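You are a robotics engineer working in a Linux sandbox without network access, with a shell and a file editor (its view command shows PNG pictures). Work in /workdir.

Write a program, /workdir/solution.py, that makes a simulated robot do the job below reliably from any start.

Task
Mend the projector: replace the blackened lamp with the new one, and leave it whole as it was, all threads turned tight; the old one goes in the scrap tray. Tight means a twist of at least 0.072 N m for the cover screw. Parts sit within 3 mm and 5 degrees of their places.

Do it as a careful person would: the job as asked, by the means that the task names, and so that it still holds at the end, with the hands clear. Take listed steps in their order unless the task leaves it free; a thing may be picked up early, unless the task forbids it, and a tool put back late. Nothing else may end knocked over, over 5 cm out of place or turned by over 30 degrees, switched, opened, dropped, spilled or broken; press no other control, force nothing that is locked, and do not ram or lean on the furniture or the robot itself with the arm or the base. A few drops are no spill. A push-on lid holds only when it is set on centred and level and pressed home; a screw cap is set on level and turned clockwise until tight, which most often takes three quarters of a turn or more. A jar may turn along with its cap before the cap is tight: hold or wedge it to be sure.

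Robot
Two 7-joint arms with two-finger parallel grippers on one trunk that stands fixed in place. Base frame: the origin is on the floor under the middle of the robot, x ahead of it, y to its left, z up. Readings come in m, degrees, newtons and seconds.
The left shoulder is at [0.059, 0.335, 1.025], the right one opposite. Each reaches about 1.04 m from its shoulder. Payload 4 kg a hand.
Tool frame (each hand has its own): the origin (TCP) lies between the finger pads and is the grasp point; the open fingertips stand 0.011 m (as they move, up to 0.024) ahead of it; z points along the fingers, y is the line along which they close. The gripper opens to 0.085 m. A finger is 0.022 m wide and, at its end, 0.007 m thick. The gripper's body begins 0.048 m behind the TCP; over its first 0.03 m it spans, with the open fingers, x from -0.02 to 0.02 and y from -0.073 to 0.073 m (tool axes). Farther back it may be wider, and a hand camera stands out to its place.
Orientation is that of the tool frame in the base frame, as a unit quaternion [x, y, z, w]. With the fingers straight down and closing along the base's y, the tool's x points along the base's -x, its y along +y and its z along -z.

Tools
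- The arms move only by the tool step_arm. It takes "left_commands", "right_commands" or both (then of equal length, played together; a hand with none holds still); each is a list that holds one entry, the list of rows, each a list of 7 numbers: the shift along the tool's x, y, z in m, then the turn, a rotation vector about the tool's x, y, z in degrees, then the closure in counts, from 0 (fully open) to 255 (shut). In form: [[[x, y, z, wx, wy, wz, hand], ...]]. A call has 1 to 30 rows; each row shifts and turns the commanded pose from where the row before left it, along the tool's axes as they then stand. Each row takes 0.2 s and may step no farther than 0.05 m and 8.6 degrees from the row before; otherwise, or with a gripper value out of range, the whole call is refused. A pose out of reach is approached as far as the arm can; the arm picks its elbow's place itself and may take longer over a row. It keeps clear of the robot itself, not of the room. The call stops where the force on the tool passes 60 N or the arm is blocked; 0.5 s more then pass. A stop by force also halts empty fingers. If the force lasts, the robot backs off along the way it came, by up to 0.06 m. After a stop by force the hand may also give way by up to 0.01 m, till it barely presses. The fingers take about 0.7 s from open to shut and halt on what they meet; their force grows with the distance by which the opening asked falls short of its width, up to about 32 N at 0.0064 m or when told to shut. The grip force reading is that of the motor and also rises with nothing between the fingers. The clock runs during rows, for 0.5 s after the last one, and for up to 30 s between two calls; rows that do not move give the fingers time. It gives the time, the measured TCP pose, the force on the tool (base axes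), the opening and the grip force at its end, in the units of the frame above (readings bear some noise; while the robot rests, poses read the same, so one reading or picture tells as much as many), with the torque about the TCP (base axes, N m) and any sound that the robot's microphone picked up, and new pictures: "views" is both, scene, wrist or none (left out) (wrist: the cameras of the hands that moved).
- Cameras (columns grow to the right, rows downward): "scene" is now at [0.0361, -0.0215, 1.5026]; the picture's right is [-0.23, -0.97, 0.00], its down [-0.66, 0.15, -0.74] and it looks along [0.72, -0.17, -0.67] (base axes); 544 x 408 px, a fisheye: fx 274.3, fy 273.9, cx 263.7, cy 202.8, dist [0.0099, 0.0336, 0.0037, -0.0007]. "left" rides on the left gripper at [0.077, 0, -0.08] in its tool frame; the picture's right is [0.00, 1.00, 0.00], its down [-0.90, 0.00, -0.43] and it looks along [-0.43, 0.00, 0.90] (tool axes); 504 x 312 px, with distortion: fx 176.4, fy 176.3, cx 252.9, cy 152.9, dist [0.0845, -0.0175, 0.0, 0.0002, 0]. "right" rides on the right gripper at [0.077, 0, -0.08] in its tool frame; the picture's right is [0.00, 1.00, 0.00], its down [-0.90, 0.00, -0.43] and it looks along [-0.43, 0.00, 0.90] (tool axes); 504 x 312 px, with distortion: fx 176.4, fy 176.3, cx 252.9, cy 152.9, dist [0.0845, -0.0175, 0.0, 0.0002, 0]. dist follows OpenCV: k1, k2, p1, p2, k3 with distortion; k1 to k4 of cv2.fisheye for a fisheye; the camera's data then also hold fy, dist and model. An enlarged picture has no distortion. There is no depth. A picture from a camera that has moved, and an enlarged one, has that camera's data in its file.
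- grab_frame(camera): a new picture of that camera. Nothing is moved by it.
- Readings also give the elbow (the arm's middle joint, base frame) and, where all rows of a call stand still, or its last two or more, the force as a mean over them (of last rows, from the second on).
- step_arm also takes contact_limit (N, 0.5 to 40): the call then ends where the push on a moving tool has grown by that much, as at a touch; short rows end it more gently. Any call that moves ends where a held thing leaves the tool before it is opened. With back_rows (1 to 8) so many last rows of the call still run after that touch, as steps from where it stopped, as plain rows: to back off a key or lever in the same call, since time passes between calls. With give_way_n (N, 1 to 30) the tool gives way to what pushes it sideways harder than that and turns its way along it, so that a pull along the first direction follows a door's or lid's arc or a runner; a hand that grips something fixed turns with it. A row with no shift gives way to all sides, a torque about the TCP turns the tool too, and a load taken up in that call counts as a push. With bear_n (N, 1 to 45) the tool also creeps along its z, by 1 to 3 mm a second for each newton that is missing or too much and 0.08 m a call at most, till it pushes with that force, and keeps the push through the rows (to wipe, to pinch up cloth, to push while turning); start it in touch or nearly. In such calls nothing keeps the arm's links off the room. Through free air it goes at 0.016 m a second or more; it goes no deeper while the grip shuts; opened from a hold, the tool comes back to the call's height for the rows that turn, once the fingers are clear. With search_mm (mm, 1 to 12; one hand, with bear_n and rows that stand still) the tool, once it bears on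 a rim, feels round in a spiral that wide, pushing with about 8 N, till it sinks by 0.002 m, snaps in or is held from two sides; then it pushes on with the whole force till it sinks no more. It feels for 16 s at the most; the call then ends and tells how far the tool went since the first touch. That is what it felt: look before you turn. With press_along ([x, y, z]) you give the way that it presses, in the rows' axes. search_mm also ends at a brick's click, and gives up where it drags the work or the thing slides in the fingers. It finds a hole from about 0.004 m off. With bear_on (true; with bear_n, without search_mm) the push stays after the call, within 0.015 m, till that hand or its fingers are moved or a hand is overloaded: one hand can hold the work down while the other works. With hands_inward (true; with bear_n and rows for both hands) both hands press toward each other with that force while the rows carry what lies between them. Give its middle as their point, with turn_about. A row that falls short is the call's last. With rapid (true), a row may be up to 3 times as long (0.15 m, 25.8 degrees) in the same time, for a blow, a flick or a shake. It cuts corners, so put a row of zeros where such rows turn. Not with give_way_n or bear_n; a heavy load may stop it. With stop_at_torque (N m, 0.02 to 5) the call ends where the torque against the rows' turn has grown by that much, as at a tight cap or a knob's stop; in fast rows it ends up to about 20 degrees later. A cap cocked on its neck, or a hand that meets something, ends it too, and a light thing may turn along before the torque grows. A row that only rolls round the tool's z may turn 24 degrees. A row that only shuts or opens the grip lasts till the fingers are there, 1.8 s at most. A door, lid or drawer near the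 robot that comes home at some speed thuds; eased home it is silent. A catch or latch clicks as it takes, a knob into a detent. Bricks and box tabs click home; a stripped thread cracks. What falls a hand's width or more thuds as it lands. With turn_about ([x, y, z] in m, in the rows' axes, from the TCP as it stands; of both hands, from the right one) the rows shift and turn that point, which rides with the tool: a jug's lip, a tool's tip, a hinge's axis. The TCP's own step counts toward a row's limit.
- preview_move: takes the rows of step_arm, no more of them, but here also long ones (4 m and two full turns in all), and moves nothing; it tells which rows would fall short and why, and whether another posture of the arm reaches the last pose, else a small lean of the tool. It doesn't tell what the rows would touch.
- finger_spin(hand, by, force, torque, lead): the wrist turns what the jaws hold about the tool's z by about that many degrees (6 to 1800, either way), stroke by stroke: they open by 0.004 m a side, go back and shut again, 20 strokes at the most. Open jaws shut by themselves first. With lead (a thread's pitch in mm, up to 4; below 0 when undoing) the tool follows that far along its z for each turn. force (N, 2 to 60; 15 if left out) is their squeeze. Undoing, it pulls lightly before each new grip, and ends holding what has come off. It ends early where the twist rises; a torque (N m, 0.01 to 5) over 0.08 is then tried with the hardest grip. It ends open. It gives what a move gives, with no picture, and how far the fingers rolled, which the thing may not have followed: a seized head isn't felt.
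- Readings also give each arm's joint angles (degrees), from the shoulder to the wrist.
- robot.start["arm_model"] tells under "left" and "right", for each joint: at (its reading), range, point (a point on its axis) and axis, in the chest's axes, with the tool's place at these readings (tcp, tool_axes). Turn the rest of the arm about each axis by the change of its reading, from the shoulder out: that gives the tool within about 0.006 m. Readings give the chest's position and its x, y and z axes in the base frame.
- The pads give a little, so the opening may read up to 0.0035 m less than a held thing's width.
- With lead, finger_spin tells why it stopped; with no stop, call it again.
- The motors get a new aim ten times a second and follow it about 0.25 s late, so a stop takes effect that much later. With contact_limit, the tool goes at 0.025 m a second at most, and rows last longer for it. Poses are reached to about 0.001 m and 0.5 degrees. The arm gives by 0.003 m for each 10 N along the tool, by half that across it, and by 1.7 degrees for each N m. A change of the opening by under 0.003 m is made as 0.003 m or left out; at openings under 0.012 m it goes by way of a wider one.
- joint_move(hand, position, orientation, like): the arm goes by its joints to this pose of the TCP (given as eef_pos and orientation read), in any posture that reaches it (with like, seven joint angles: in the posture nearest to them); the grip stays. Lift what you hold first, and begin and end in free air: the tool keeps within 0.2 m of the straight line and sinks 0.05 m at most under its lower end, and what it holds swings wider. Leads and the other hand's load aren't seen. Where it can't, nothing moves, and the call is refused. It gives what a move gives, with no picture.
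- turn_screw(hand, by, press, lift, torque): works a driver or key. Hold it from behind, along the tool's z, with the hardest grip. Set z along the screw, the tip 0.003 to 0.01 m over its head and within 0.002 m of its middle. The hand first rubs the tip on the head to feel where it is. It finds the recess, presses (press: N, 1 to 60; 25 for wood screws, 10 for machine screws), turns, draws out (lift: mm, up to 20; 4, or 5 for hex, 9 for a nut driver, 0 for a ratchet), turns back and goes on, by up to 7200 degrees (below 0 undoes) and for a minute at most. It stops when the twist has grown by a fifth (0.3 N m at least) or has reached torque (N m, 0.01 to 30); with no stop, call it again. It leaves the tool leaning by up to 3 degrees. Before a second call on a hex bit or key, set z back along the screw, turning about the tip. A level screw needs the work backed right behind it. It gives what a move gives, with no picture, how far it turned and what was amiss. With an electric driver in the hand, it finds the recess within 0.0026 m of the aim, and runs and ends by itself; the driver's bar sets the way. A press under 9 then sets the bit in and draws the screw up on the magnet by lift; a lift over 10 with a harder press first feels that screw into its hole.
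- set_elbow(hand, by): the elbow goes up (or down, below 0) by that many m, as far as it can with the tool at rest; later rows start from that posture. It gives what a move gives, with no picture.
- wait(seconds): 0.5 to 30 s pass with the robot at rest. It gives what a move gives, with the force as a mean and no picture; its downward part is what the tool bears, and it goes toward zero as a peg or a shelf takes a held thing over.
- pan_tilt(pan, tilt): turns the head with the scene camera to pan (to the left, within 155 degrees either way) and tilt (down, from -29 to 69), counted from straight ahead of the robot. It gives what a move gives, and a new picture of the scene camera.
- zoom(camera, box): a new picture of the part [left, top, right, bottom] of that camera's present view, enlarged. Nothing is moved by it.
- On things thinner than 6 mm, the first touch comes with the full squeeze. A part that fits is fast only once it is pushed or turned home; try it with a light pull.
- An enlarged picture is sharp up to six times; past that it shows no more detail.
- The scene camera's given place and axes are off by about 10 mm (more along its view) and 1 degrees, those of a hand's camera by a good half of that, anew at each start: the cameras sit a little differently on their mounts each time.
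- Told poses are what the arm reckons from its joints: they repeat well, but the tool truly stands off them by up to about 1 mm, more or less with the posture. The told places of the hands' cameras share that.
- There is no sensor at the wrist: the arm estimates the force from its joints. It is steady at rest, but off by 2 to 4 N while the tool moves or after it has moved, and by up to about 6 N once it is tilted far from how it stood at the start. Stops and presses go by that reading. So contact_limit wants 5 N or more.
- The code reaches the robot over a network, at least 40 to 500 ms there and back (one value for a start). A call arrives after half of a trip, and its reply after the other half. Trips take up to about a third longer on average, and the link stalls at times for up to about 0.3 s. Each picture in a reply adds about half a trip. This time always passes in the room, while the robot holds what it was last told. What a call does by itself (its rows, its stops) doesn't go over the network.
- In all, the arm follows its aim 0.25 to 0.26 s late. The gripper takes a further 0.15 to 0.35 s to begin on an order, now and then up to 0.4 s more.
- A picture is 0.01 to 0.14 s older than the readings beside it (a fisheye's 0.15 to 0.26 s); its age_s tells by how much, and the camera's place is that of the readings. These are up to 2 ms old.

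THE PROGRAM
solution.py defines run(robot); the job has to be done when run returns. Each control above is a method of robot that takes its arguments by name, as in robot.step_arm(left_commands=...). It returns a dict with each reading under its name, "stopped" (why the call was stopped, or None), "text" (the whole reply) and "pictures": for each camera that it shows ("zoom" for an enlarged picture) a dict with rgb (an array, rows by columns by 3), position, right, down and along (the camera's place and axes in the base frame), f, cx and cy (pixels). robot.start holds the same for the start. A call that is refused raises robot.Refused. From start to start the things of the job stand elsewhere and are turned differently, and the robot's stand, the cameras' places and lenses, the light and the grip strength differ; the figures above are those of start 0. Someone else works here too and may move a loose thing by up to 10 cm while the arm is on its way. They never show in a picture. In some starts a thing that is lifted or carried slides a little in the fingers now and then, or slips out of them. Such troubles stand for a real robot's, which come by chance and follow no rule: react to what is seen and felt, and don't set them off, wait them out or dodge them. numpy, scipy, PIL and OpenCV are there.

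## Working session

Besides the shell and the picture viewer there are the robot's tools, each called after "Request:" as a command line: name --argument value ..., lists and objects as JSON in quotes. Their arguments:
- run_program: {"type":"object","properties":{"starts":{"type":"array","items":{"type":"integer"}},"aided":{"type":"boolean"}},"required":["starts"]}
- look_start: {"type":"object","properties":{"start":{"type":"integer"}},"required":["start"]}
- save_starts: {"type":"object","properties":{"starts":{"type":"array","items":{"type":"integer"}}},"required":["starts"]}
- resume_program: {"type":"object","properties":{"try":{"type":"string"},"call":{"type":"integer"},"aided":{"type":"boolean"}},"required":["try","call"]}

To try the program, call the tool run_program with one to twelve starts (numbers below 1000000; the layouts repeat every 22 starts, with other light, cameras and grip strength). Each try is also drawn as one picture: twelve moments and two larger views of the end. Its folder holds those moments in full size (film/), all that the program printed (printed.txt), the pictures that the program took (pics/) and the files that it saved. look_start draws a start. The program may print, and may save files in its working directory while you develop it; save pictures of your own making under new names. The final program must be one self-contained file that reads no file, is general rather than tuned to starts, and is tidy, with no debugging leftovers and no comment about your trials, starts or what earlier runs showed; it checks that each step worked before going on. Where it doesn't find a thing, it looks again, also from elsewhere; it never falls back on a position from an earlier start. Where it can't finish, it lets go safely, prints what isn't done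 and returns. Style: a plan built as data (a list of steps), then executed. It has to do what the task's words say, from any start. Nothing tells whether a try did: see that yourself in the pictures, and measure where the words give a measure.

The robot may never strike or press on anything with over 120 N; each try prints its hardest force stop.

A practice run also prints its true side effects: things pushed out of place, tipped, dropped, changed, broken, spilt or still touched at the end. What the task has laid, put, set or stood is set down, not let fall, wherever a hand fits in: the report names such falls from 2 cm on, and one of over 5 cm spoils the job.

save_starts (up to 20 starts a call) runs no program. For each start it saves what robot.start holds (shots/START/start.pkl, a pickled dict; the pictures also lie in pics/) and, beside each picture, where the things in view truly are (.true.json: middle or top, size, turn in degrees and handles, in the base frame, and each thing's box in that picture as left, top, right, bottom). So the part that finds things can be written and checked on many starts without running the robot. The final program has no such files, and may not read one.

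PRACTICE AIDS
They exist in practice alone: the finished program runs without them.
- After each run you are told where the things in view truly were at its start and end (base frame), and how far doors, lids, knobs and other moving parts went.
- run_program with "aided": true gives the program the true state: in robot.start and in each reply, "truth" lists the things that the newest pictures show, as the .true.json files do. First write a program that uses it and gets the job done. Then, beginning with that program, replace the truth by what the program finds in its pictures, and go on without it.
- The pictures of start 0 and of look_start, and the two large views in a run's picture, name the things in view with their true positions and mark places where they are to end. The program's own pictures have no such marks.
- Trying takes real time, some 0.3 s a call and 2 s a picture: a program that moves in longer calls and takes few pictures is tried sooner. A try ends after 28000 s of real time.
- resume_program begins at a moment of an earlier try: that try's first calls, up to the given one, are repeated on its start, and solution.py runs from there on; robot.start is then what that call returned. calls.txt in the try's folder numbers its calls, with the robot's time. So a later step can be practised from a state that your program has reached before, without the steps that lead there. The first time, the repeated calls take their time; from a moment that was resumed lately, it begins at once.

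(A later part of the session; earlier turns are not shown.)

```bash
cd /workdir && cat src/30_arm* src/40_bench*
```

```text
# --------------------------------------------------------------------------------------------------- the robot

UPPER_ARM, FOREARM, WRIST_TO_TCP, LONGEST_REACH = 0.4207, 0.3144, 0.3095, 0.727
EASY_JOINTS = (-22, 19, -17, 84, 6, 78, 149)
CAMERA_MOUNT = frame((0.077, 0, -0.08)) @ turn(-25.5 * Y) @ turn(90 * Z)
FULL_OPENING, OPENING_PER_COUNT = 0.0853, 0.0003345
PAD_DEPTH = 0.012  # from the fingertips back to the middle of the pads
HAND = [block((-20, 20), (-73, 73), (-110, -48)), block((-48, 48), (-48, 48), (-310, -78)),
        block((48, 96), (-16, 16), (-110, -72)), block((48, 72), (-50, 50), (-200, -145))]

Posture = namedtuple("Posture", "reach lean bend twist")


def fingertips_ahead(opening):
    """How far the fingertips stand ahead of the TCP: they swing forward as they close."""
    return np.sqrt(0.05715 ** 2 - (opening / 2 - 0.0062) ** 2) - 0.0331


@lru_cache
def fingers(opening):
    inner, tip = opening / 2 / MM, fingertips_ahead(opening) / MM
    return [shape for side in (-1, 1) for shape in (
        block((-11, 11), (side * inner, side * (inner + 8)), (tip - 21, tip)),
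        block((-11, 11), (side * inner, side * (inner + 14)), (tip - 39, tip - 21)),
        block((-15, 15), (side * inner, side * (inner + 28)), (-48, tip - 39)))]


def roll_between(start, goal):
    swung = turn(swing_between(start[:3, 2], goal[:3, 2])) @ start
    return turn_of(inverse(swung) @ goal)[2]


def line(start, goal, step, full_turns=0):
    """Poses along the straight way to the goal; the hand rolls the shortest way, and so many full turns more."""
    swing, roll = swing_between(start[:3, 2], goal[:3, 2]), roll_between(start, goal) + 360 * full_turns
    way = goal[:3, 3] - start[:3, 3]
    count = 1 + int(max(np.linalg.norm(way) / step, np.hypot(np.linalg.norm(swing), roll) / 8))
    return [shifted(turned_about(start, start[:3, 3], share * swing), share * way) @ turn(share * roll * Z)
            for share in np.arange(1, count + 1) / count]


def arc(start, point, angle, step):
    """Poses along a turn about the vertical through a point."""
    count = 1 + int(abs(angle) / step)
    return [turned_about(start, point, angle * share * Z) for share in np.arange(1, count + 1) / count]


class Head:
    """The camera that overlooks the table."""

    def __init__(self, robot):
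        self.robot, self.lens, self.mount = robot, robot.start["pictures"]["scene"], np.eye(4)

    def face(self, point):
        way = point - self.lens["position"]
        reply = self.robot.pan_tilt(pan=float(bearing(way)), tilt=float(min(angle_between(way, Z) - 90, 69)))
        self.lens = reply["pictures"]["scene"]

    def look(self, point, radius):
        """An enlarged picture of what lies within radius of the point."""
        way = (point - self.lens["position"]) @ told_axes(self.lens)
        pixel = [self.lens["cx"], self.lens["cy"]] + self.lens["f"] * np.radians(angle_between(way, Z)) * unit(way[:2])
        half = np.clip(self.lens["f"] * np.arctan(radius / np.linalg.norm(way)), 45, 200)
        pixel = np.clip(pixel, half, np.array(self.lens["rgb"].shape[1::-1]) - half)
        box = [round(edge) for edge in (*(pixel - half), *(pixel + half))]
        picture = self.robot.zoom(camera="scene", box=box)["pictures"]["zoom"]
        return View(picture, frame(picture["position"], told_axes(picture)), self.mount)

    def overview(self, centre):
        self.face(centre)
        across = unit(np.cross(Z, centre - self.lens["position"]))
        return [self.look(centre + shift * across, 0.35) for shift in (0, 0.33, -0.33)] + [self.look(centre, 0.9)]

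    def calibrate(self, shapes, pose):
        """Find how the camera really sits, from where it sees a thing whose pose is known."""
        middle, slack = apply(pose, middle_of(shapes)), freedom((10, 10, 10), (1, 1, 1))
        self.face(middle)
        view = self.look(middle, 0.2)
        match = slide(view, shapes, pose, 0.06, 2, view.axes[:, 2])
        match = fit([view], shapes, match.pose, slack, (12, 8, 6, 4, 3, 2), view.eye)
        if match.score > 0.5:
            self.mount = inverse(view.hand) @ pose @ inverse(match.pose) @ view.camera


class Chain:
    """An arm's joints.  The robot follows a path with the least turning of them, so their course can be foreseen."""

    def __init__(self, start, name):
        model = start["arm_model"][name]
        self.chest = frame(start["chest position"], np.transpose(start["chest axes"]))
        self.tool = frame(model["tcp"], Rotation.from_matrix(np.transpose(model["tool_axes"])).as_matrix())
        self.at, self.stops, self.points, self.axes = (np.array(model[key]) for key in ("at", "range", "point", "axis"))

    def forward(self, joints):
        """The tool's pose, and a point and the direction of each joint's axis."""
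        pose, points, axes = self.chest, [], []
        for angle, point, axis in zip(joints - self.at, self.points, unit(self.axes)):
            points.append(apply(pose, point))
            axes.append(pose[:3, :3] @ axis)
            pose = pose @ frame(point) @ turn(angle * axis) @ frame(-point)
        return pose @ self.tool, np.array(points), np.array(axes)

    def pose(self, joints):
        return self.forward(joints)[0]

    def course(self, joints, poses, margin):
        """The joints at each of the poses, as far as they keep that margin from their stops and need not leap."""
        found = []
        for goal in poses:
            last = joints
            for _ in range(3):
                pose, points, axes = self.forward(joints)
                levers = np.hstack([np.cross(axes, pose[:3, 3] - points), axes]).T
                error = [*(goal - pose)[:3, 3], *np.radians(turn_of(goal @ inverse(pose)))]
                joints = joints + np.degrees(np.linalg.pinv(levers) @ error)
            room = np.minimum(joints - self.stops[:, 0], self.stops[:, 1] - joints).min()
            if room < margin or abs(joints - last).max() > 25 or np.linalg.norm(error) > MM:
                break
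            found.append(joints)
        return found


class Arm:
    def __init__(self, robot, name, side):
        self.robot, self.name, self.side = robot, name, side
        self.chain = Chain(robot.start, name)
        self.shoulder = np.array([0.059, 0.335 * side, 1.025])
        self.lens, self.mount = robot.start["pictures"][name], CAMERA_MOUNT
        self.closure = 0
        self.held = self.hold = self.grip = None  # the part in the fingers, its hold, and its pose in the tool frame
        self.stuck = False
        self.read(robot.start)

    def read(self, reply):
        axes = Rotation.from_quat(reply[self.name + "_orientation"]).as_matrix()
        self.pose = frame(reply[self.name + "_eef_pos"], axes)
        self.opening = reply[self.name + "_gripper_width"]
        self.lift = reply[self.name + "_contact_force"][2]
        self.joints = np.array(reply[self.name + "_joint angles"])
        self.twist = -self.side * self.joints[6]

    # What it can reach.

    def bearing_to(self, point):
        return bearing(point - self.shoulder)

    def posture(self, pose):
        """With the elbow up: the wrist's distance from the shoulder, the upper arm's lean and the wrist's angles."""
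        span = pose[:3, 3] - WRIST_TO_TCP * pose[:3, 2] - self.shoulder
        reach = np.linalg.norm(span)
        along = (FOREARM ** 2 - UPPER_ARM ** 2 + reach ** 2) / (2 * reach)
        up = unit(Z - span * span[2] / reach ** 2)
        forearm = along * span / reach - np.sqrt(max(FOREARM ** 2 - along ** 2, 0)) * up
        hinge = np.cross(forearm, pose[:3, 2]) @ pose[:3, :3]
        return Posture(reach, angle_between(span, Z) - angle_between(span, span - forearm),
                       angle_between(forearm, pose[:3, 2]), np.degrees(np.arctan2(hinge[0], -hinge[1])))

    def strain(self, pose):
        """How near the pose is to the arm's limits: 0 is at ease, and infinity is beyond them."""
        reach, lean, bend, twist = self.posture(pose)
        shares = [(reach - 0.67) / (LONGEST_REACH - 0.67), (0.4 - reach) / 0.1, (22 - lean) / 14, (bend - 100) / 12,
                  (40 - bend) / 25, (abs(twist) - 110) / 50]
        return np.inf if max(shares) > 1 else float(np.sum(np.maximum(shares, 0) ** 2))

    def is_tangled(self):
        """Whether the arm got stuck, or its shoulder or wrist has bent over to the other side."""
        return self.stuck or min(self.joints[1], self.joints[5]) < 0

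    def joint_move(self, pose, like):
        """Go to the pose by the joints, and tell whether the robot found a way."""
        try:
            self.read(self.robot.joint_move(hand=self.name, position=pose[:3, 3].tolist(), like=like.tolist(),
                                            orientation=Rotation.from_matrix(pose[:3, :3]).as_quat().tolist()))
        except self.robot.Refused:
            return False
        return True

    def turn_joints(self, joints):
        """Rise, then turn all joints together to these angles: at one go, or else in short stages."""
        joints, goal = np.array(joints), self.chain.pose(joints)
        if self.pose[2, 3] < goal[2, 3] - 0.02:
            self.play(self.rows(line(self.pose, self.drawn_in(at_least(self.pose, goal[2, 3])), 0.02)))
        if not self.joint_move(goal, joints):
            for stages_left in range(8, 0, -1):
                like = self.joints + (joints - self.joints) / stages_left
                pose = at_least(self.chain.pose(like), goal[2, 3])
                if not self.joint_move(pose, like):
                    self.play(self.rows(line(self.pose, pose, 0.01)) + self.still())
        self.stuck = abs(self.joints - joints).max() > 25
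        if self.stuck:
            raise Trouble(f"the {self.name} arm cannot change its posture")

    def raise_elbow(self):
        """Over many moves the elbow wanders off to the side, and the joints come near their ends."""
        if abs(self.joints[2]) > 40:
            self.read(self.robot.set_elbow(hand=self.name, by=0.3))

    def drawn_in(self, pose):
        """The pose, brought towards the shoulder as far as is needed to reach it."""
        inward = unit((self.shoulder - pose[:3, 3]) * [1, 1, 0])
        for _ in range(100):
            if self.posture(pose).reach < LONGEST_REACH:
                break
            pose = shifted(pose, 3 * MM * inward)
        return pose

    # Moving.

    def rows(self, poses):
        rows, last = [], self.pose
        for pose in poses:
            change = inverse(last) @ pose
            shift, spin = change[:3, 3].round(4), turn_of(change).round(1)
            rows.append([*shift.tolist(), *spin.tolist(), self.closure])
            last = last @ frame(shift) @ turn(spin)
        return rows

    def still(self):
        return [[0] * 6 + [self.closure]]

    def play(self, rows, **options):
        """Run the rows, and tell whether the arm was stopped on the way."""
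        for first in range(0, len(rows), 30):
            reply = self.robot.step_arm(**{self.name + "_commands": [rows[first:first + 30]]}, **options)
            self.read(reply)
            if self.held and self.opening < self.hold.width - 0.008:
                lost, self.held = self.held, None
                raise Trouble(f"the {lost.name} slipped out of the fingers")
            if reply["stopped"]:
                return True
        return False

    def is_at(self, goal, within, degrees):
        return is_near(self.pose, goal, within, degrees)

    def move(self, goal, full_turns=0):
        self.play(self.rows(line(self.pose, goal, 0.035, full_turns)) + self.still())
        if not self.is_at(goal, 0.006, 2):
            self.play(self.rows(line(self.pose, goal, 0.02)) + self.still())
        if not self.is_at(goal, 0.02, 6):
            self.stuck = True
            raise Trouble(f"the {self.name} arm did not get where it should")

    def settle(self, goal):
        """Take out what is left of the error at the end of a move."""
        for _ in range(4):
            if self.is_at(goal, 0.4 * MM, 0.3):
                return
            self.play(self.rows(line(self.pose, goal, 0.01)) + self.still(), contact_limit=12)

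    def roll_to(self, pose, way):
        """Roll the hand that way about its own axis, till it is turned like the pose."""
        angle = way * ((way * roll_between(self.pose, pose) + 10) % 360 - 10)
        count = 1 + int(abs(angle) / 23)
        self.play([[0, 0, 0, 0, 0, round(angle / count, 2), self.closure]] * count)

    def feel_to(self, goal, step=0.005, limit=10):
        """Go slowly towards the goal, and tell whether something was touched."""
        return self.play(self.rows(line(self.pose, goal, step)), contact_limit=limit)

    def touch_down(self, depth, limit=6):
        return self.feel_to(shifted(self.pose, -depth * Z), MM, limit)

    def pressing(self, force):
        """The options for a call that presses down with so much more than the force that is read now."""
        return {"bear_n": float(max(self.lift + force, 1)), "press_along": (-Z @ self.pose[:3, :3]).tolist()}

    def travel(self, goal, height):
        """Go up to the height, across and down, turning the wrist the way round that its stops allow."""
        def above(pose):
            return self.drawn_in(at_least(pose, height))

        def full_turns():
            return round((self.twist - self.posture(above(goal)).twist - roll_between(self.pose, goal)) / 360)

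        if full_turns() or not self.is_at(goal, 0.03, 20):
            if self.pose[2, 3] < height - 0.01:
                self.move(above(self.pose))
            self.move(above(goal), full_turns())
        if not self.is_at(goal, 0.003, 1):
            self.move(goal)

    def open_to(self, opening):
        closure = int(np.clip((FULL_OPENING - opening) / OPENING_PER_COUNT, 0, 255))
        if closure != self.closure:
            self.closure = closure
            self.play(self.still())

    # Seeing.

    def picture(self, left=0, top=0, width=504):
        box = [round(left), round(top), round(left + width), min(round(top + width * 312 / 504), 312)]
        picture = self.robot.zoom(camera=self.name, box=box)["pictures"]["zoom"]
        view = View(picture, frame(self.pose[:3, 3], told_axes(picture) @ CAMERA_MOUNT[:3, :3].T), self.mount)
        view.in_the_way = [(fingers(round(self.opening, 3)), view.hand)]
        return view

    def overview(self):
        return [self.picture(left, top, 300) for top, left in product((0, 126), (0, 204))] + [self.picture()]

    def look(self, point, radius):
        """An enlarged picture of what lies within radius of the point."""
        x, y, depth = apply(inverse(self.pose @ self.mount), point)
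        depth = max(depth, 0.02)
        offset, (k1, k2) = complex(x, y) / depth, self.lens["dist"][:2]
        square = min(abs(offset), 1.5) ** 2
        offset *= 1 + k1 * square + k2 * square ** 2
        pixel = complex(self.lens["cx"], self.lens["cy"]) + self.lens["f"] * offset
< truncated lines 311-473 >
...able])

    def effort(self, arm, pose, opening, obstacles, least_gap=0.003, rise=HOVER):
        """What it costs to bring the hand down to the pose: infinity where that is out of reach or too tight."""
        strain = arm.strain(pose) + arm.strain(shifted(pose, rise * Z))
        if strain == np.inf:
            return np.inf
        boxes = apply(pose, [shape.box for shape in HAND + fingers(opening)])
        astray = (abs(boxes[..., 1]) > 0.5) & (level_distance(boxes, self.middle_of_work()) > WORK_AREA + 0.14)
        if boxes[..., 2].min() < self.table or astray.any() or (arm.side * boxes[..., 1]).min() < -0.26:
            return np.inf
        gap = min(clearance(boxes, obstacles), boxes[:len(HAND), :, 2].min() - self.table - 0.008)
        return strain + 3 * (1 - gap / ROOMY) if gap > least_gap else np.inf

    # Finding things.

    def note(self, part, pose):
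        part.pose = pose
        if part is self.projector:
            self.table = pose[2, 3] - DECK_HEIGHT
            for inner in self.fitted:
                inner.pose = pose

    def marks(self, part, close):
        """The shapes by which the part is known, from close by or from afar."""
        if part is not self.projector:
            return part.shapes
        return (DECK if close else PROJECTOR) + (COVER if self.cover in self.fitted else [])

    def what_hides(self, part):
        but = [part, self.tray, *([self.cover] if part is self.projector and self.cover in self.fitted else [])]
        return [(other.shapes, other.pose) for other in self.known(*but)]

    def with_what_hides(self, view, part):
        view.in_the_way += self.what_hides(part)
        view.in_the_way += [(arm.held.shapes, arm.pose @ arm.grip) for arm in self.arms if arm.held]
        return view

    def viewpoint(self, part, pose, point, away, slants):
        """The easiest hand pose for a clear look at a point of the part, from that far and at one of the slants."""
        obstacles, hiding, options = self.obstacles(), self.what_hides(part), []
        for arm, heading, slant in product(self.usable_arms(), ALL_ROUND, slants):
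            eye, hand = point - away * pointing(heading, slant)[:3, 2], pointing(heading, slant + 10, 180)
            hand = shifted(hand, eye - apply(hand, arm.mount[:3, 3]))
            cost = self.effort(arm, hand, FULL_OPENING, obstacles, rise=0) + slants.index(slant)
            if cost < np.inf:
                cost += 2 * distance(arm.pose[:3, 3], eye) + abs(arm.posture(hand).twist - arm.twist) / 180
                options.append(Option(cost + 6 * (1 - part.share_in_sight(pose, eye, hiding)), arm, hand))
        return cheapest(options, f"no hand can look at the {part.name}")

    def examine(self, arm, part, guess, doubt=0.02):
        """Match the part in an enlarged picture of where it is thought to be."""
        middle, radius = apply(guess, part.middle), part.radius
        if part is self.projector:
            middle, radius = apply(guess, 0.04 * Z), 0.06
        view = self.with_what_hides(arm.look(middle, radius + 0.6 * doubt), part)
        guesses = [turned_about(guess, middle, angle * Z) for angle in ([0] if part.is_round(guess) else [0, -7, 7])]
        if len(part.stances) > 1:
            guesses += part.poses_at([*middle[:2], self.table])
        return locate(view, self.marks(part, True), guesses, doubt, part.slack)

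    def verify(self, part, guesses):
        """Take a hand's camera close to each of the guesses, till one of them proves to be the part."""
        found = []
        for guess in guesses:
            if best(found).score > SURE_MATCH:
                break
            try:
                _, arm, pose, _ = self.viewpoint(part, guess, apply(guess, part.middle), part.radius + 0.22, SLANTS)
            except Trouble:
                continue
            self.go(arm, pose)
            found.append(self.examine(arm, part, self.examine(arm, part, guess, 0.045).pose))
        if best(found).score > CLEAR_MATCH:
            self.note(part, best(found).pose)
        return best(found).score > CLEAR_MATCH

    def lookouts(self, arm):
        return [shifted(pointing(heading * arm.side, tilt, roll), (x, y * arm.side, self.table + height))
                for heading, tilt, roll, x, y, height in LOOKOUTS]

    def overviews(self):
        """Sets of pictures of the table: first from the head, then from the hands, the nearest lookout first."""
        self.make_way()
        yield self.head.overview(self.middle_of_work())
        stops = [(arm, pose) for arm in self.usable_arms() for pose in self.lookouts(arm)]
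        for arm, pose in sorted(stops, key=lambda stop: distance(stop[1][:3, 3], self.middle_of_work())):
            self.go(arm, pose)
            yield arm.overview()

    def sight(self, part, views):
        radius = WORK_AREA + (0.3 if self.projector.pose is None else 0)
        views = [self.with_what_hides(view, part) for view in views]
        found = sightings(views, part, self.marks(part, False), self.middle_of_work(), radius)
        return [match for match in found if level_distance(match.pose[:3, 3], 0) > ROBOT_AREA]

    def search(self, part):
        for views in self.overviews():
            if self.verify(part, [match.pose for match in self.sight(part, views)[:3] if match.score > FAIR_MATCH]):
                return
        raise Trouble(f"found no {part.name}")

    def find(self, part):
        """A part that has got lost may have dropped back to where it came from, or into its seat."""
        if part.pose is None and not self.holder(part):
            likely = [] if part.origin is None else [part.origin] + [self.projector.pose] * (part is not self.driver)
            if not self.verify(part, likely):
                self.search(part)

    def confirm(self, arm, part):
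        """Make sure of where the part is: someone may have moved it."""
        match = self.examine(arm, part, part.pose)
        if match.score > CLEAR_MATCH:
            self.note(part, match.pose)
        elif not self.verify(part, [part.pose]):
            self.search(part)

    def approach(self, thing, plan, lookout):
        """Go and look at the thing from the lookout for the planned option; plan anew if it is elsewhere."""
        for _ in range(4):
            option, expected = plan(), thing.pose
            self.go(option.arm, lookout(option))
            self.confirm(option.arm, thing)
            if is_near(expected, thing.pose, 0.012, 10):
                self.go(option.arm, lookout(option))
                return option._replace(pose=thing.pose @ inverse(expected) @ option.pose)
        raise Trouble(f"the {thing.name} is not where it was seen")

    def free_spots(self, part):
        """Places near the projector where the table or the board is bare and has room for the part, best first."""
        cell, centre = 0.005, self.middle_of_work()
        spots = spots_round(centre, WORK_AREA + 0.07, cell)
        self.make_way()
        self.head.face(centre)
        view = self.head.look(centre, WORK_AREA + 0.1)
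        away = {thing: level_distance(spots, thing.centre) - thing.radius for thing in self.known(self.leaflet)}
        room = cell * np.max([bare_room(view, spots, (away[thing] > 0) & (away[thing] < 0.05))
                              for thing in (self.projector, self.tray, self.driver) if thing in away], axis=0)
        apart = np.min([gaps for thing, gaps in away.items() if thing is not part]
                       + [level_distance(spots, bad) - 0.03 for bad in self.bad_spots], axis=0)
        arms = [arm for arm in self.usable_arms() if arm.held or level_distance(arm.shoulder, part.centre) < 0.87]
        handy = np.any([abs(level_distance(spots, arm.shoulder) - 0.56) < 0.14 for arm in arms], axis=0)
        needed, out = 0.06 if part is self.cover else 0.045, level_distance(spots, centre)
        merit = np.minimum(room, needed + 0.03) + 0.5 * np.minimum(apart, 0.14) - 0.1 * out
        merit[~handy | (out > WORK_AREA) | (np.minimum(room, apart) < needed)] = -np.inf
        found = []
        while len(found) < 12 and merit.max() > -np.inf:
            found.append(spots.reshape(-1, 3)[merit.argmax()])
            merit[level_distance(spots, found[-1]) < 0.05] = -np.inf
        return found

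    # Carrying things.  A place is a pose of the part, relative to an anchor, or in the base frame without one.

    def choose_place(self, arm, part, hold, grip, anchor, places):
        base = np.eye(4) if anchor is None else anchor.pose
        obstacles = self.obstacles(part, self.tray, *(self.fitted if anchor is self.projector else []))
        options = [Option(self.effort(arm, base @ place @ inverse(grip), hold.opening, obstacles, hold.least_gap)
                          + rank / len(places), arm, base @ place) for rank, place in enumerate(places)]
        return min(options, key=lambda option: option.cost, default=Option(np.inf))

    def choose_grasp(self, part, pose, anchor, places):
        """The easiest way to take the part from the pose to one of the places.  Other holds are a last resort."""
        obstacles = self.obstacles(part)
        options = [Option(10 * rank + cost + self.effort(arm, hand, hold.opening, obstacles, hold.least_gap),
                          arm, hand, hold)
                   for rank, hold in enumerate(part.holds[:1] if is_upright(pose) else part.holds)
                   for cost, hand in grasps(part, pose, hold) for arm in self.arms]
        chosen, tried = Option(np.inf), 0
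        for cost, arm, hand, hold in sorted(options, key=lambda option: option.cost):
            if cost >= chosen.cost or tried > 20:
                break
            cost += self.choose_place(arm, part, hold, inverse(hand) @ pose, anchor, places).cost
            tried += cost < np.inf
            if cost < chosen.cost:
                chosen = Option(cost, arm, hand, hold)
        return chosen

    def can_carry(self, part, anchor, places):
        arm = self.holder(part)
        if arm:
            return self.choose_place(arm, part, arm.hold, arm.grip, anchor, places).cost < np.inf
        return self.choose_grasp(part, part.pose, anchor, places).cost < np.inf

    def take(self, part, anchor, places):
        """Pick the part up, with a grip that suits one of the places, and return the arm."""
        def plan():
            return cheapest([self.choose_grasp(part, part.pose, anchor, places or [part.pose])],
                            f"no hand can take the {part.name} to its place")

        if self.holder(part):
            return self.holder(part)
        self.find(part)
        _, arm, grasp, hold = self.approach(self.projector if part in self.fitted else part, plan,
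                                            lambda option: shifted(option.pose, HOVER * Z))
        arm.open_to(hold.opening)
        arm.move(shifted(grasp, 0.05 * Z))
        if arm.feel_to(shifted(grasp, 0.004 * Z)) and not arm.is_at(grasp, 0.008, 2):
            raise Trouble(f"something is in the way of the fingers at the {part.name}")
        arm.settle(grasp)
        arm.open_to(0)
        if not -0.005 < arm.opening - hold.width < 0.004:
            raise Trouble(f"the fingers did not get the {part.name}")
        grip = inverse(arm.pose) @ part.pose
        if arm.feel_to(shifted(arm.pose, 0.025 * Z), 0.003, 14 if part is self.cover else 30):
            arm.feel_to(grasp)
            raise HeldFast(f"the {part.name} is still held fast")
        arm.held, arm.hold, arm.grip, part.origin, part.pose = part, hold, grip, part.pose, None
        self.fitted = [inner for inner in self.fitted if inner is not part]
        arm.move(shifted(grasp, HOVER * Z))
        return arm

    def put(self, arm, anchor, places):
        """Set the held part down on the best of the places, let go and look whether it is there."""
        part = arm.held

        def plan():
            return cheapest([self.choose_place(arm, part, arm.hold, arm.grip, anchor, places)],
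                            f"no place for the {part.name}")

        def hand_at(place, lift):
            return shifted(place @ inverse(arm.grip), lift * Z)

        def beside(option):
            hand = hand_at(option.pose, HOVER + 0.01)
            return arm.drawn_in(shifted(hand, -1.2 * arm.hold.width * unit(hand[:3, 0] * [1, 1, 0])))

        arm.check_grip()
        if anchor is None:
            place = plan().pose
            self.go(arm, hand_at(place, HOVER))
        else:
            place = self.approach(anchor, plan, beside).pose
        arm.move(hand_at(place, HOVER))
        arm.check_grip()
        arm.move(hand_at(place, HOVER))
        touched = arm.feel_to(hand_at(place, 0.022))
        if not touched:
            arm.settle(hand_at(place, 0.018))
        pressing = arm.pressing(10)
        touched = touched or arm.touch_down(0.033)
        if anchor is self.projector:
            self.push_home(arm, place, pressing)
        elif not touched or arm.holds_over(place, 0.012):
            self.bad_spots.append(place[:3, 3])
            raise Trouble(f"the {part.name} does not rest on the table")
        self.let_go(arm)
        if anchor is self.projector:
            self.check_seat(arm, part)
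        else:
            self.confirm(arm, part)

    def let_go(self, arm):
        part, hand = arm.held, arm.pose
        part.pose, arm.held = hand @ arm.grip, None
        if is_upright(part.pose):
            part.pose = turned_about(part.pose, part.pose[:3, 3], swing_between(part.pose[:3, 2], Z))
        arm.open_to(arm.hold.width + 0.016)
        arm.feel_to(shifted(hand, 0.04 * Z))
        arm.move(arm.drawn_in(shifted(hand, HOVER * Z)))
        arm.open_to(FULL_OPENING)

    def push_home(self, arm, seat, pressing):
        """Feel the held part into its seat, if it stands on the rim, and press it down."""
        if arm.holds_over(seat, 0.0025) and arm.height_over(seat) < 0.018:
            arm.play(arm.still() * 3, search_mm=4, **pressing)
        else:
            arm.play(arm.still() * 4, **pressing)
        if arm.holds_over(seat, 0.0025):
            raise Trouble(f"the {arm.held.name} does not go into its seat")

    def check_seat(self, arm, part):
        """Look whether the part stands in its seat, and not higher up."""
        others = self.fitted
        self.fitted = others + [part]
        self.confirm(arm, self.projector)
        view = self.with_what_hides(arm.look(part.centre, part.radius + 0.012), part)
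        match = best(fit([view], part.shapes, shifted(part.pose, lift * Z), freedom((0.5, 0.5, 1), (0, 0, 0)))
                     for lift in (0, 0.006, 0.013))
        if match.score < FAIR_MATCH or match.pose[2, 3] - part.pose[2, 3] > 0.004:
            self.fitted, part.pose = others, None if match.score < FAIR_MATCH else match.pose
            raise Trouble(f"the {part.name} is not in its seat")

    def carry(self, part, anchor, places):
        self.put(self.take(part, anchor, places), anchor, places)
```

```bash
cd /workdir && sed -n 305,360p src/30_arm.py; sed -n 1,122p src/40_bench.py
```

```text
        x, y, depth = apply(inverse(self.pose @ self.mount), point)
        depth = max(depth, 0.02)
        offset, (k1, k2) = complex(x, y) / depth, self.lens["dist"][:2]
        square = min(abs(offset), 1.5) ** 2
        offset *= 1 + k1 * square + k2 * square ** 2
        pixel = complex(self.lens["cx"], self.lens["cy"]) + self.lens["f"] * offset
        height = np.clip(2.2 * self.lens["f"] * radius / depth, 52, 312)
        width = height * 504 / 312
        return self.picture(np.clip(pixel.real - width / 2, 0, 504 - width),
                            np.clip(pixel.imag - height / 2, 0, 312 - height), width)

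    def calibrate(self):
        """Find how the camera really sits on the hand, from where it sees the open fingers.  Tells if that worked."""
        self.open_to(FULL_OPENING)
        whole, *close = self.picture(), self.picture(20, 150, 252), self.picture(232, 150, 252)
        for view in [whole, *close]:
            view.in_the_way = []
        hand, along, slack = whole.hand, whole.axes[:, 2], freedom((4, 4, 4), (0.5, 0.5, 0.5))
        match = best(slide(whole, FINGER_RIMS, shifted(hand, depth * along), 0.014, 2, along)
                     for depth in np.linspace(-0.016, 0.016, 9))
        match = fit([whole], FINGER_RIMS, match.pose, slack, (8, 5, 3), whole.eye)
        match = fit(close, FINGER_RIMS + FINGER_SEAMS, match.pose, slack, pivot=whole.eye)
        if match.score > 0.7:
            self.mount = inverse(match.pose) @ whole.camera
        return match.score > 0.7

    def check_grip(self):
        """Measure how the part sits in the fingers: it may have slid down, or swung unless it hangs straight."""
        part = self.held
        view = self.look(apply(self.pose @ self.grip, part.middle), part.radius + 0.01)
        pose, hinge = view.hand @ self.grip, view.hand[:3, 1]
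        pads = apply(view.hand, (fingertips_ahead(self.opening) - PAD_DEPTH) * Z)
        may_swing = not part.is_round(part.origin)
        slack = freedom((2, 1, 2), (0.3, 3 * may_swing, 2), view.hand[:3, :3])
        guesses = [shifted(turned_about(pose, pads, swing * hinge), MM * (across * np.cross(hinge, Z) - drop * Z))
                   for swing in (range(-32, 33, 4) if may_swing else [0])
                   for across, drop in product((-3, 0, 3), range(-12, 28, 3))]
        rough = sorted(guesses, key=lambda guess: -score(view, part.shapes, guess))
        matches = [fit([view], part.shapes, guess, slack, (10, 6, 4, 3, 2, 1.5)) for guess in [pose] + rough[:4]]
        match = max(matches, key=lambda m: m.score - 8 * distance(apply(m.pose @ inverse(pose), pads), pads))
        if match.score > 0.5:
            self.grip = inverse(view.hand) @ match.pose

    def height_over(self, place):
        return apply(self.pose @ self.grip - place, self.held.middle)[2]

    def holds_over(self, place, height):
        """Whether the held part is more than that over the place, and has not just slid down in the fingers."""
        if self.height_over(place) > height:
            self.check_grip()
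        return self.height_over(place) > height


# ---------------------------------------------------------------------------------------------------- the bench

FAIR_MATCH, CLEAR_MATCH, SURE_MATCH = 0.45, 0.6, 0.75
HOVER = 0.085  # a grip begins and ends this far over its place
ROOMY = 0.02
WORK_AREA = 0.48  # round the projector; farther out there may be a wall
ROBOT_AREA = 0.4  # round the trunk
ALL_ROUND, HALF_ROUND = range(0, 360, 15), range(-90, 90, 10)
SLANTS = (30, 45, 15)
UPRIGHT_LEANS = (0, 5, -5, 10, -10, 15, -15, 20, -20, 25, -25)
# Where the left hand overlooks the table, mirrored for the right one: heading, tilt, roll, x, y and height.
LOOKOUTS = [(10, 17, 0, 0.53, 0.2, 0.32), (-25, 25, 180, 0.585, 0.09, 0.35), (5, 25, 180, 0.637, 0.385, 0.35)]

Option = namedtuple("Option", "cost arm pose hold", defaults=[None] * 3)


class HeldFast(Trouble):
    """A part does not come away under a light pull."""


def cheapest(options, trouble):
    option = min(options, key=lambda option: option.cost, default=Option(np.inf))
    if option.cost == np.inf:
        raise Trouble(trouble)
    return option


def clearance(boxes, obstacles):
    """The least gap between two sets of boxes, up to ROOMY."""
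    low, high = boxes.min(axis=1)[:, None], boxes.max(axis=1)[:, None]
    apart = np.maximum(low - obstacles.max(axis=1), obstacles.min(axis=1) - high).max(axis=2)
    return min([ROOMY] + [gap_between(boxes[i], obstacles[k]) for i, k in np.argwhere(apart < ROOMY)])


def grasps(part, pose, hold):
    """The poses of a hand that holds the part where it rests, each with a cost."""
    if is_upright(pose):
        headings, leans = yaw_of(pose) + np.array(ALL_ROUND if part.is_round(pose) else (0, 180)), UPRIGHT_LEANS
    else:
        headings, leans = bearing(pose[:3, 2]) + np.array(hold.headings), hold.leans
    floor = min(apply(pose, shape.points)[:, 2].min() for shape in part.shapes) + hold.floor_gap
    for (rank, lean), heading in product(enumerate(leans), headings):
        hand = pointing(heading, lean, 180)
        along = hand[:3, 2]
        tips = apply(pose, hold.height * Z) + PAD_DEPTH * along
        tips += along * max(floor + 0.011 * abs(hand[2, 0]) - tips[2], 0) / along[2]
        yield 0.4 * rank, shifted(hand, tips - fingertips_ahead(hold.width) * along)


class Bench:
    """Keeps track of where the things are, looks for them and carries them about."""

    def __init__(self, robot):
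        self.head, self.arms = Head(robot), [Arm(robot, "left", 1), Arm(robot, "right", -1)]
        self.at_work = None
        self.table = 0.75  # a usual height, till the projector has been seen
        self.bad_spots = []  # where a part was to be set down, but no table was felt
        lamp_stances = [resting(0.004, [0]), resting(0.014, range(0, 360, 20), 90)]
        self.projector = Part("projector", PROJECTOR, [resting(DECK_HEIGHT, ALL_ROUND)])
        self.leaflet = Part("leaflet", LEAFLET, [resting(0.137, ALL_ROUND, -60)])
        self.tray = Part("scrap tray", TRAY, [resting(0, HALF_ROUND)])
        self.driver = Part("screwdriver", DRIVER, [resting(0.0155, ALL_ROUND, 83.5)], BY_HANDLE)
        self.new_lamp = Part("new lamp", [*LAMP_ENDS, lathe(BULB, LIGHT)], lamp_stances, BY_BULB, BY_BASE)
        self.old_lamp = Part("blackened lamp", [*LAMP_ENDS, lathe(BULB, DARK)], lamp_stances, BY_BULB, BY_BASE)
        self.shield = Part("heat shield", SHIELD, [resting(0.004, [0]), resting(0.022, range(0, 360, 20), 90)],
                           BY_SLEEVE)
        self.cover = Part("cover", COVER, [resting(0.009, HALF_ROUND)], BY_SIDES)
        self.fitted = [self.old_lamp, self.shield, self.cover]
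        self.parts = [self.projector, self.leaflet, self.tray, self.driver, self.new_lamp, *self.fitted]

    # Going about.

    def rest(self, arm):
        if arm.is_tangled():
            arm.turn_joints(EASY_JOINTS)
        arm.travel(arm.chain.pose(EASY_JOINTS), self.table + 0.25)

    def make_way(self):
        if self.at_work:
            self.rest(self.at_work)
        self.at_work = None

    def go(self, arm, pose):
        """One arm works at a time: the other one first goes out of its way."""
        if self.at_work is not arm or arm.is_tangled():
            self.make_way()
        self.at_work = arm
        arm.travel(pose, self.table + 0.25)
        arm.raise_elbow()

    def recover(self):
        """After a mishap: open an empty hand and lift it straight up, clear of everything."""
        for arm in self.arms:
            if not arm.held:
                arm.open_to(min(arm.opening + 0.012, FULL_OPENING))
            if arm.pose[2, 3] < self.table + 0.24:
                arm.feel_to(shifted(arm.pose, 0.03 * Z), limit=20)
                arm.move(arm.drawn_in(shifted(arm.pose, (self.table + 0.25 - arm.pose[2, 3]) * Z)))
            if not arm.held:
                arm.open_to(FULL_OPENING)

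    def holder(self, part):
        return next((arm for arm in self.arms if arm.held is part), None)

    def usable_arms(self):
        return [arm for arm in self.arms if arm.held] or self.arms

    def known(self, *but):
        return [part for part in self.parts if part.pose is not None and part not in but]

    def obstacles(self, *but):
        return np.reshape([box for part in self.known(*but) for box in part.boxes(part.pose)], (-1, 8, 3))

    def middle_of_work(self):
        return np.array([0.68, 0, self.table] if self.projector.pose is None
                        else [*self.projector.centre[:2], self.table])

    def effort(self, arm, pose, opening, obstacles, least_gap=0.003, rise=HOVER):
        """What it costs to bring the hand down to the pose: infinity where that is out of reach or too tight."""
        strain = arm.strain(pose) + arm.strain(shifted(pose, rise * Z))
```

```bash
cd /workdir && cat src/50_job.py src/60_plan.py
```

```text
# ---------------------------------------------------------------------------------------------------- the job

LOOSEN, TIGHTEN = 1, -1  # the way a screw turns, seen from above
BIT_OFFSET = -11.5  # from a screw's slots to the heading of a hand whose driver fits them
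LEADS = (10, 22, 10, 34, 10)  # round by round, the driver is set on this far short of the slots and turned into them
ENOUGH_TURN = 24  # with the driver: this frees a tight screw, and takes a snug one well past the twist asked for
STROKE, RISE_PER_STROKE, THREAD_LENGTH = 270, 0.000525, 0.0028  # with the fingers
EVERY_WAY = range(0, 360, 30)
# The driver's tip is rubbed over a screw's head in this spiral, in millimetres, till it drops into the recess.
RUB = [(reach * np.cos(at), 0.6 * reach * np.sin(at), 0)
       for reach, at in zip(np.interp(range(26), (0, 16, 21, 24), (0.5, 2.2, 2.2, 0)), 0.9 * np.arange(26))]
# The driver is gripped from the side, so the hand has to swing round the screw.  It sets out from one of these
# postures: to pass on the arm's outside, on its inside, or straight ahead, with the elbow out and the wrist bent back.
GATEWAYS = [(-4, 20, 1, 89, -38, 66, -90), (35, 20, 2, 90, 37, 64, 92), (-32, 45, -94, 99, -108, -64, -54)]

# The hand comes over the screw with the entry heading, goes round to the start, and swings through the angle.
Swing = namedtuple("Swing", "merit gateway entry start angle")


class Screw:
    def __init__(self, post):
        self.hole = np.array([*np.multiply(post, MM), COVER_TOP])  # in the projector's frame
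        self.slots = None  # their bearing in that frame, when last seen
        self.driven = 0  # how far the driver has turned it since the fingers last did
        self.seated = None  # how far its head is felt over the cover when it is screwed in


class Job(Bench):
    def __init__(self, robot):
        super().__init__(robot)
        self.screws = [Screw(post) for post in POSTS]
        self.driver_home = None

    def hole_of(self, screw):
        return apply(self.projector.pose, screw.hole)

    # The steps of the plan.

    def get_ready(self):
        self.withdraw()
        for arm in self.arms:
            elsewhere = self.lookouts(arm)
            while not arm.calibrate():
                if not elsewhere:
                    raise Trouble(f"the {arm.name} camera does not show its fingers clearly")
                self.go(arm, elsewhere.pop(0))

    def survey(self):
        self.mind_the_leaflet()
        self.search(self.projector)
        self.make_way()
        self.head.calibrate(self.marks(self.projector, False), self.projector.pose)
        self.mind_the_leaflet()
        for part in (self.tray, self.driver, self.new_lamp):
            self.search(part)

    def stand_ready(self, name):
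        """See to it that the part stands upright, where a hand can take it to its seat."""
        part = getattr(self, name)
        for _ in range(4):
            self.find(part)
            upright = is_upright(part.origin if self.holder(part) else part.pose)
            if upright and self.can_carry(part, self.projector, self.seats(part)):
                return
            self.move_to_free_spot(part)
        raise Trouble(f"the {part.name} cannot be stood up within reach")

    def drive_screws(self, way):
        """Turn both screws with the driver, till their slots are seen to have gone round far enough."""
        leads = list(LEADS)
        while True:
            self.put_driver_back()
            to_do = [screw for screw in self.screws if not self.is_driven(screw, way)]
            if not to_do:
                return
            if not leads:
                raise Trouble("the driver does not turn the screws")
            arm, lead = self.take_driver(), leads.pop(0)
            for screw in to_do:
                self.drive(arm, screw, way, lead)

    def undo_screw(self, number):
        height = 0
        for _ in range(4):
            strokes = max(round((THREAD_LENGTH - height) / RISE_PER_STROKE), 0) + 2
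            height, kept_hold = self.spin(self.screws[number], LOOSEN, [STROKE] * strokes)
            if kept_hold and height > 0.85 * THREAD_LENGTH:
                return
        raise Trouble("the screw does not come up")

    def lift_cover(self):
        try:
            self.set_aside("cover")
        except HeldFast:
            self.recover()
            for screw in self.screws:
                self.spin(screw, LOOSEN, [STROKE] * 4)
            raise

    def set_aside(self, name):
        part = getattr(self, name)
        self.find(part)
        if self.holder(part) or level_distance(part.centre, self.projector.pose[:3, 3]) < 0.05:
            yaws = yaw_of(self.projector.pose) + np.array([0, 30, -30, 60, -60])
            self.carry(part, None, part.places(self.free_spots(part), part.stances[0], yaws))

    def scrap_old_lamp(self):
        lamp, spots = self.old_lamp, [0 * X, 0.025 * X, -0.025 * X]
        self.find(lamp)
        if not self.is_in_tray(lamp):
            standing = is_upright(lamp.origin if self.holder(lamp) else lamp.pose)
            self.carry(lamp, self.tray, lamp.places(spots, lamp.stances[0 if standing else 1], ALL_ROUND))
        if not self.is_in_tray(lamp):
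            raise Trouble("the blackened lamp is not in the tray")

    def fit_part(self, name):
        part = getattr(self, name)
        if part not in self.fitted:
            self.stand_ready(name)
            self.carry(part, self.projector, self.seats(part))

    def run_screw_in(self, number):
        """Spin the screw in, till it is down and the fingers slip on it."""
        screw = self.screws[number]
        for strokes in (7, 3, 3, 3):
            if self.spin(screw, TIGHTEN, [STROKE] * strokes)[0] < 0.0008:
                before = self.slots_of(screw)
                kept_hold = self.spin(screw, TIGHTEN, [225])[1]
                if kept_hold and abs(wrapped(self.slots_of(screw) - before, 90)) < 12:
                    return
        raise Trouble("the screw does not go down")

    def withdraw(self):
        for arm in self.arms:
            self.rest(arm)
        self.at_work = None

    def put_away(self):
        self.put_driver_back()
        for arm in self.arms:
            if arm.held:
                self.move_to_free_spot(arm.held)

    def empty_hands(self):
        """The last resort: lower what is held to where it came from, or else straight down, and let go."""
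        for arm in self.arms:
            if arm.held and arm.touch_down(arm.pose[2, 3] - self.table):
                self.let_go(arm)

    # The loose parts.

    def mind_the_leaflet(self):
        """Note where the leaflet stands, if there is one: it is in the way, and it has pictures of the parts."""
        self.leaflet.pose = None
        match = best(self.sight(self.leaflet, next(self.overviews())))
        if match.score > SURE_MATCH:
            self.leaflet.pose = match.pose

    def seats(self, part):
        return [turn(yaw * Z) for yaw in ([0] if part is self.cover else ALL_ROUND)]

    def is_in_tray(self, part):
        return part.pose is not None and all(abs(apply(inverse(self.tray.pose), part.centre)) < (0.06, 0.04, 0.04))

    def move_to_free_spot(self, part):
        """Stand the part on a free spot; if no grip allows that, lay it there so that the next grip will."""
        spots, standing, lying = self.free_spots(part), part.stances[0], part.stances[-1]
        places = part.places(spots, standing, EVERY_WAY)
        if not self.can_carry(part, None, places):
            onward = [(self.choose_grasp(part, place, None, part.places([spot], standing, EVERY_WAY)).cost, place)
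                      for spot in spots[:8] for place in part.places([spot], lying, EVERY_WAY)]
            for most in (2, 4, 8):
                places = [place for cost, place in onward if cost < most]
                if self.can_carry(part, None, places):
                    break
        self.carry(part, None, places)

    def take_driver(self):
        """Pick up the screwdriver; first move the new lamp away, if it stands too close for the fingers."""
        self.find(self.driver)
        self.find(self.new_lamp)
        if level_distance(self.new_lamp.centre, apply(self.driver.pose, BY_HANDLE.height * Z)) < 0.08:
            self.move_to_free_spot(self.new_lamp)
        arm = self.take(self.driver, None, [])
        if self.driver_home is None:
            self.driver_home = self.driver.origin
        return arm

    def put_driver_back(self):
        """Lay it where it was found; if it has swung in the fingers, one end may have to touch down first."""
        home = self.driver_home
        if home is not None:
            handle, across = apply(home, BY_HANDLE.height * Z), unit(np.cross(home[:3, 2], Z))
            self.carry(self.driver, None, [turned_about(home, handle, tilt * across) for tilt in (0, 6, -6, 12, 18)])
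            self.driver_home = None

    # The screws.

    def slots_of(self, screw):
        """Look straight down into the screw's head, and return the bearing of its slots."""
        def plan():
            return self.viewpoint(self.projector, self.projector.pose, self.hole_of(screw), 0.155, (0,))

        arm = self.approach(self.projector, plan, lambda option: option.pose).arm
        head = self.projector.pose @ frame(screw.hole + HEAD_HEIGHT * Z)
        match = locate(arm.look(head[:3, 3], 0.01), CROSS, [head @ turn(angle * Z) for angle in range(0, 90, 6)],
                       0.002, lambda pose: freedom((1, 1, 0), (0, 0, 4)))
        if match.score < 0.3:
            raise Trouble("the slots of the screw cannot be made out")
        return yaw_of(inverse(head) @ match.pose)

    def is_driven(self, screw, way):
        if way * screw.driven < ENOUGH_TURN:
            before, screw.slots = screw.slots, self.slots_of(screw)
            if before is not None:
                screw.driven += way * (wrapped(way * (screw.slots - before) - 30, 90) + 30)
        return way * screw.driven >= ENOUGH_TURN

    def spin(self, screw, way, strokes):
        """Turn the screw with the fingertips.  Returns its height over its seat, and whether they kept hold of it."""
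        def plan():
            hole, options = self.hole_of(screw), []
            for arm, tilt in product(self.arms, np.arange(0, 12, 0.5)):
                hand = pointing(arm.bearing_to(hole), tilt, 180)
                hand = shifted(hand, hole - fingertips_ahead(0) * hand[:3, 2])
                options.append(Option(arm.strain(hand) + arm.strain(shifted(hand, 0.012 * Z)) + 5 * tilt, arm, hand))
            return cheapest(options, "no hand reaches the screw")

        def feel(pose):
            """The height at which the shut fingertips touch something near the pose."""
            arm.open_to(0)
            arm.move(shifted(pose, 0.013 * Z))
            if not arm.touch_down(0.018):
                raise Trouble("the cover is not where it was seen")
            touched = arm.pose[2, 3]
            arm.move(shifted(pose, 0.013 * Z))
            return touched

        _, arm, hand, _ = self.approach(self.projector, plan, lambda at: at.arm.drawn_in(shifted(at.pose, 0.035 * Z)))
        top = feel(shifted(hand, 0.021 * unit(apply(self.projector.pose, COVER_TOP * Z) - self.hole_of(screw))))
        arm.move(shifted(hand, 0.013 * Z))
        if screw.seated is None:
            screw.seated = feel(hand) - top
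        screw.slots, screw.driven = None, 0
        over_cover = 0.0009 - 0.005 * np.hypot(*hand[:2, 2])
        grasp = shifted(hand, (top + over_cover - hand[2, 3]) * Z) @ turn(way * STROKE / 2 * Z)
        arm.open_to(0.017)
        arm.roll_to(grasp, way)
        arm.feel_to(shifted(grasp, MM * Z), 0.002)
        arm.settle(grasp)
        for angle in strokes:
            arm.open_to(0)
            if arm.opening > 0.003:
                arm.roll_to(grasp @ turn(-way * angle * Z), -way)
            kept_hold = arm.opening > 0.003
            arm.open_to(0.017)
            arm.roll_to(grasp, way)
            if not kept_hold:
                break
        arm.move(shifted(grasp, 0.012 * Z))
        arm.roll_to(hand, -way)
        height = feel(hand) - top - screw.seated
        arm.move(arm.drawn_in(shifted(hand, 0.035 * Z)))
        arm.open_to(FULL_OPENING)
        return height, kept_hold

    def driver_over(self, arm, screw, heading, lift):
        """The pose of a hand with that heading whose driver stands upright, that far over the screw."""
        hand = pointing(heading, 68)
        hand = turn(swing_between(hand[:3, :3] @ arm.grip[:3, 2], Z)) @ hand
        return shifted(hand, self.hole_of(screw) + (HEAD_HEIGHT + lift) * Z - apply(hand, arm.grip[:3, 3]))

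    def short_of_cover(self, arm, heading):
        """The pose in which a hand with that heading has a good look at the cover."""
        hand = pointing(heading, 35)
        eye = apply(self.projector.pose, COVER_TOP * Z) - 0.2 * hand[:3, 2]
        return shifted(hand, eye - apply(hand, arm.mount[:3, 3]))

    def swing_room(self, arm, screw, gateway, entry):
        """The headings that the hand can go round to from the entry, in rising order, and the joints at each."""
        def is_clear(heading):
            hand = self.driver_over(arm, screw, heading, 0)
            boxes = apply(hand, [shape.box for shape in HAND])
            return (arm.side * apply(hand, -WRIST_TO_TCP * Z)[1] > -0.15 and arm.posture(hand).reach < 0.72
                    and clearance(boxes, obstacles) > 0.002)

        obstacles, lookout, room = self.obstacles(), self.short_of_cover(arm, entry), {}
        way_in = line(arm.chain.pose(gateway), lookout, 0.02)
        way_in += line(lookout, self.driver_over(arm, screw, entry, 0), 0.01)
        course = arm.chain.course(gateway, way_in, 5)
        for step in (-3, 3) if len(course) == len(way_in) else ():
            headings = list(takewhile(is_clear, entry + step * np.arange(40)))
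            poses = (self.driver_over(arm, screw, heading, 0) for heading in headings)
            room.update(zip(headings, arm.chain.course(course[-1], poses, 5)))
        return np.array(sorted(room)), np.array([room[heading] for heading in sorted(room)])

    def best_swing(self, arm, screw, way, lead):
        """The swing that takes the driver into the slots and farthest on, with the least haste in the joints."""
        radial, swings = arm.bearing_to(self.hole_of(screw)), []
        aligned = radial + wrapped(yaw_of(self.projector.pose) + screw.slots + BIT_OFFSET - radial, 90)
        for gateway, offset in product(GATEWAYS, (0, -25, 25)):
            pose = arm.chain.pose(gateway)
            entry = radial + bearing(pose[:3, 2]) - arm.bearing_to(pose[:3, 3]) + offset
            headings, joints = self.swing_room(arm, screw, gateway, entry)
            for fits in aligned + np.array([-90, 0, 90]) if len(headings) else ():
                start, end = np.clip([fits - way * lead, fits + way * min(45, 65 - lead)], *headings[[0, -1]])
                if way * (fits - start) > -3 and way * (end - fits) > 8:
                    haste = abs(np.diff(joints[abs(2 * headings - start - end) < abs(end - start) + 6], axis=0)).max()
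                    merit = way * (end - fits) + min(way * (fits - start), 10) - haste - 0.02 * abs(start - entry)
                    swings.append(Swing(merit, gateway, entry, start, end - start))
        if not swings:
            raise Trouble("there is no room to swing the driver round the screw")
        return max(swings, key=lambda swing: swing.merit)

    def drive(self, arm, screw, way, lead):
        """Set the upright driver on the screw, rub its tip into the recess, and swing the hand round it."""
        def go_round(heading):
            arm.play(arm.rows(arc(arm.pose, self.hole_of(screw), wrapped(heading - bearing(arm.pose[:3, 2])), 5)))

        arm.check_grip()
        _, gateway, entry, start, angle = self.best_swing(arm, screw, way, lead)
        expected, lookout = self.projector.pose, self.short_of_cover(arm, entry)
        arm.turn_joints(gateway)
        arm.move(lookout)
        self.confirm(arm, self.projector)
        if not (is_near(expected, self.projector.pose, 0.012, 10) and arm.is_at(lookout, 0.02, 6)):
            raise Trouble("the projector is not where it was seen")
        arm.move(self.driver_over(arm, screw, entry, 0.025))
        try:
            go_round(start)
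            arm.check_grip()
            arm.move(self.driver_over(arm, screw, start, 0.008))
            arm.settle(self.driver_over(arm, screw, start, 0.004))
            pressing = arm.pressing(6)
            arm.touch_down(0.01, 5)
            rub, tip = [shifted(arm.pose, MM * apply(turn(start * Z), at)) for at in RUB], apply(arm.pose, arm.grip[:3, 3])
            arm.play(arm.still() * 2 + arm.rows(rub), **pressing)
            swing = arc(arm.pose, tip, angle, 2.5)
            arm.play(arm.rows(swing[:len(arm.chain.course(arm.joints, swing, 2))]), **pressing)
            arm.play(arm.rows(arc(arm.pose, tip, -way * 5, 2.5)))
        finally:
            arm.feel_to(shifted(arm.pose, 0.012 * Z), 0.002, 30)
            arm.move(shifted(arm.pose, 0.02 * Z))
            go_round(entry)
            arm.move(lookout)


# ---------------------------------------------------------------------------------------------------- the plan

Step = namedtuple("Step", "task action arguments")
ATTEMPTS = 4

PLAN = [
    Step("set up the hand cameras", Job.get_ready, ()),
    Step("find the projector, the scrap tray, the screwdriver and the new lamp", Job.survey, ()),
    Step("stand the new lamp within reach", Job.stand_ready, ("new_lamp",)),
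    Step("break the cover screws loose", Job.drive_screws, (LOOSEN,)),
    Step("undo the first screw", Job.undo_screw, (0,)),
    Step("undo the second screw", Job.undo_screw, (1,)),
    Step("take the cover off", Job.lift_cover, ()),
    Step("take the heat shield off", Job.set_aside, ("shield",)),
    Step("put the blackened lamp in the scrap tray", Job.scrap_old_lamp, ()),
    Step("fit the new lamp", Job.fit_part, ("new_lamp",)),
    Step("put the heat shield back", Job.fit_part, ("shield",)),
    Step("put the cover back", Job.fit_part, ("cover",)),
    Step("run the first screw in", Job.run_screw_in, (0,)),
    Step("run the second screw in", Job.run_screw_in, (1,)),
    Step("tighten the cover screws", Job.drive_screws, (TIGHTEN,)),
    Step("take the hands clear", Job.withdraw, ()),
]

RETREAT = [
    Step("lift the hands", Job.recover, ()),
    Step("put away what is held", Job.put_away, ()),
    Step("empty the hands", Job.empty_hands, ()),
    Step("take the hands clear", Job.withdraw, ()),
]


def perform(job, step, refused):
    """Carry the step out, beginning it anew after a mishap, and tell whether it got done."""
    trouble = None
    for _ in range(ATTEMPTS):
        try:
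            if trouble:
                job.recover()
            step.action(job, *step.arguments)
            return True
        except (Trouble, refused) as mishap:
            trouble = mishap
    print(f"Could not {step.task}: {trouble}.")
    return False


def run(robot):
    job = Job(robot)
    for number, step in enumerate(PLAN):
        if not perform(job, step, robot.Refused):
            for measure in RETREAT:
                perform(job, measure, robot.Refused)
            print("Not done: " + "; ".join(left.task for left in PLAN[number:-1]) + ".")
            return
    print("The projector is mended.")
```

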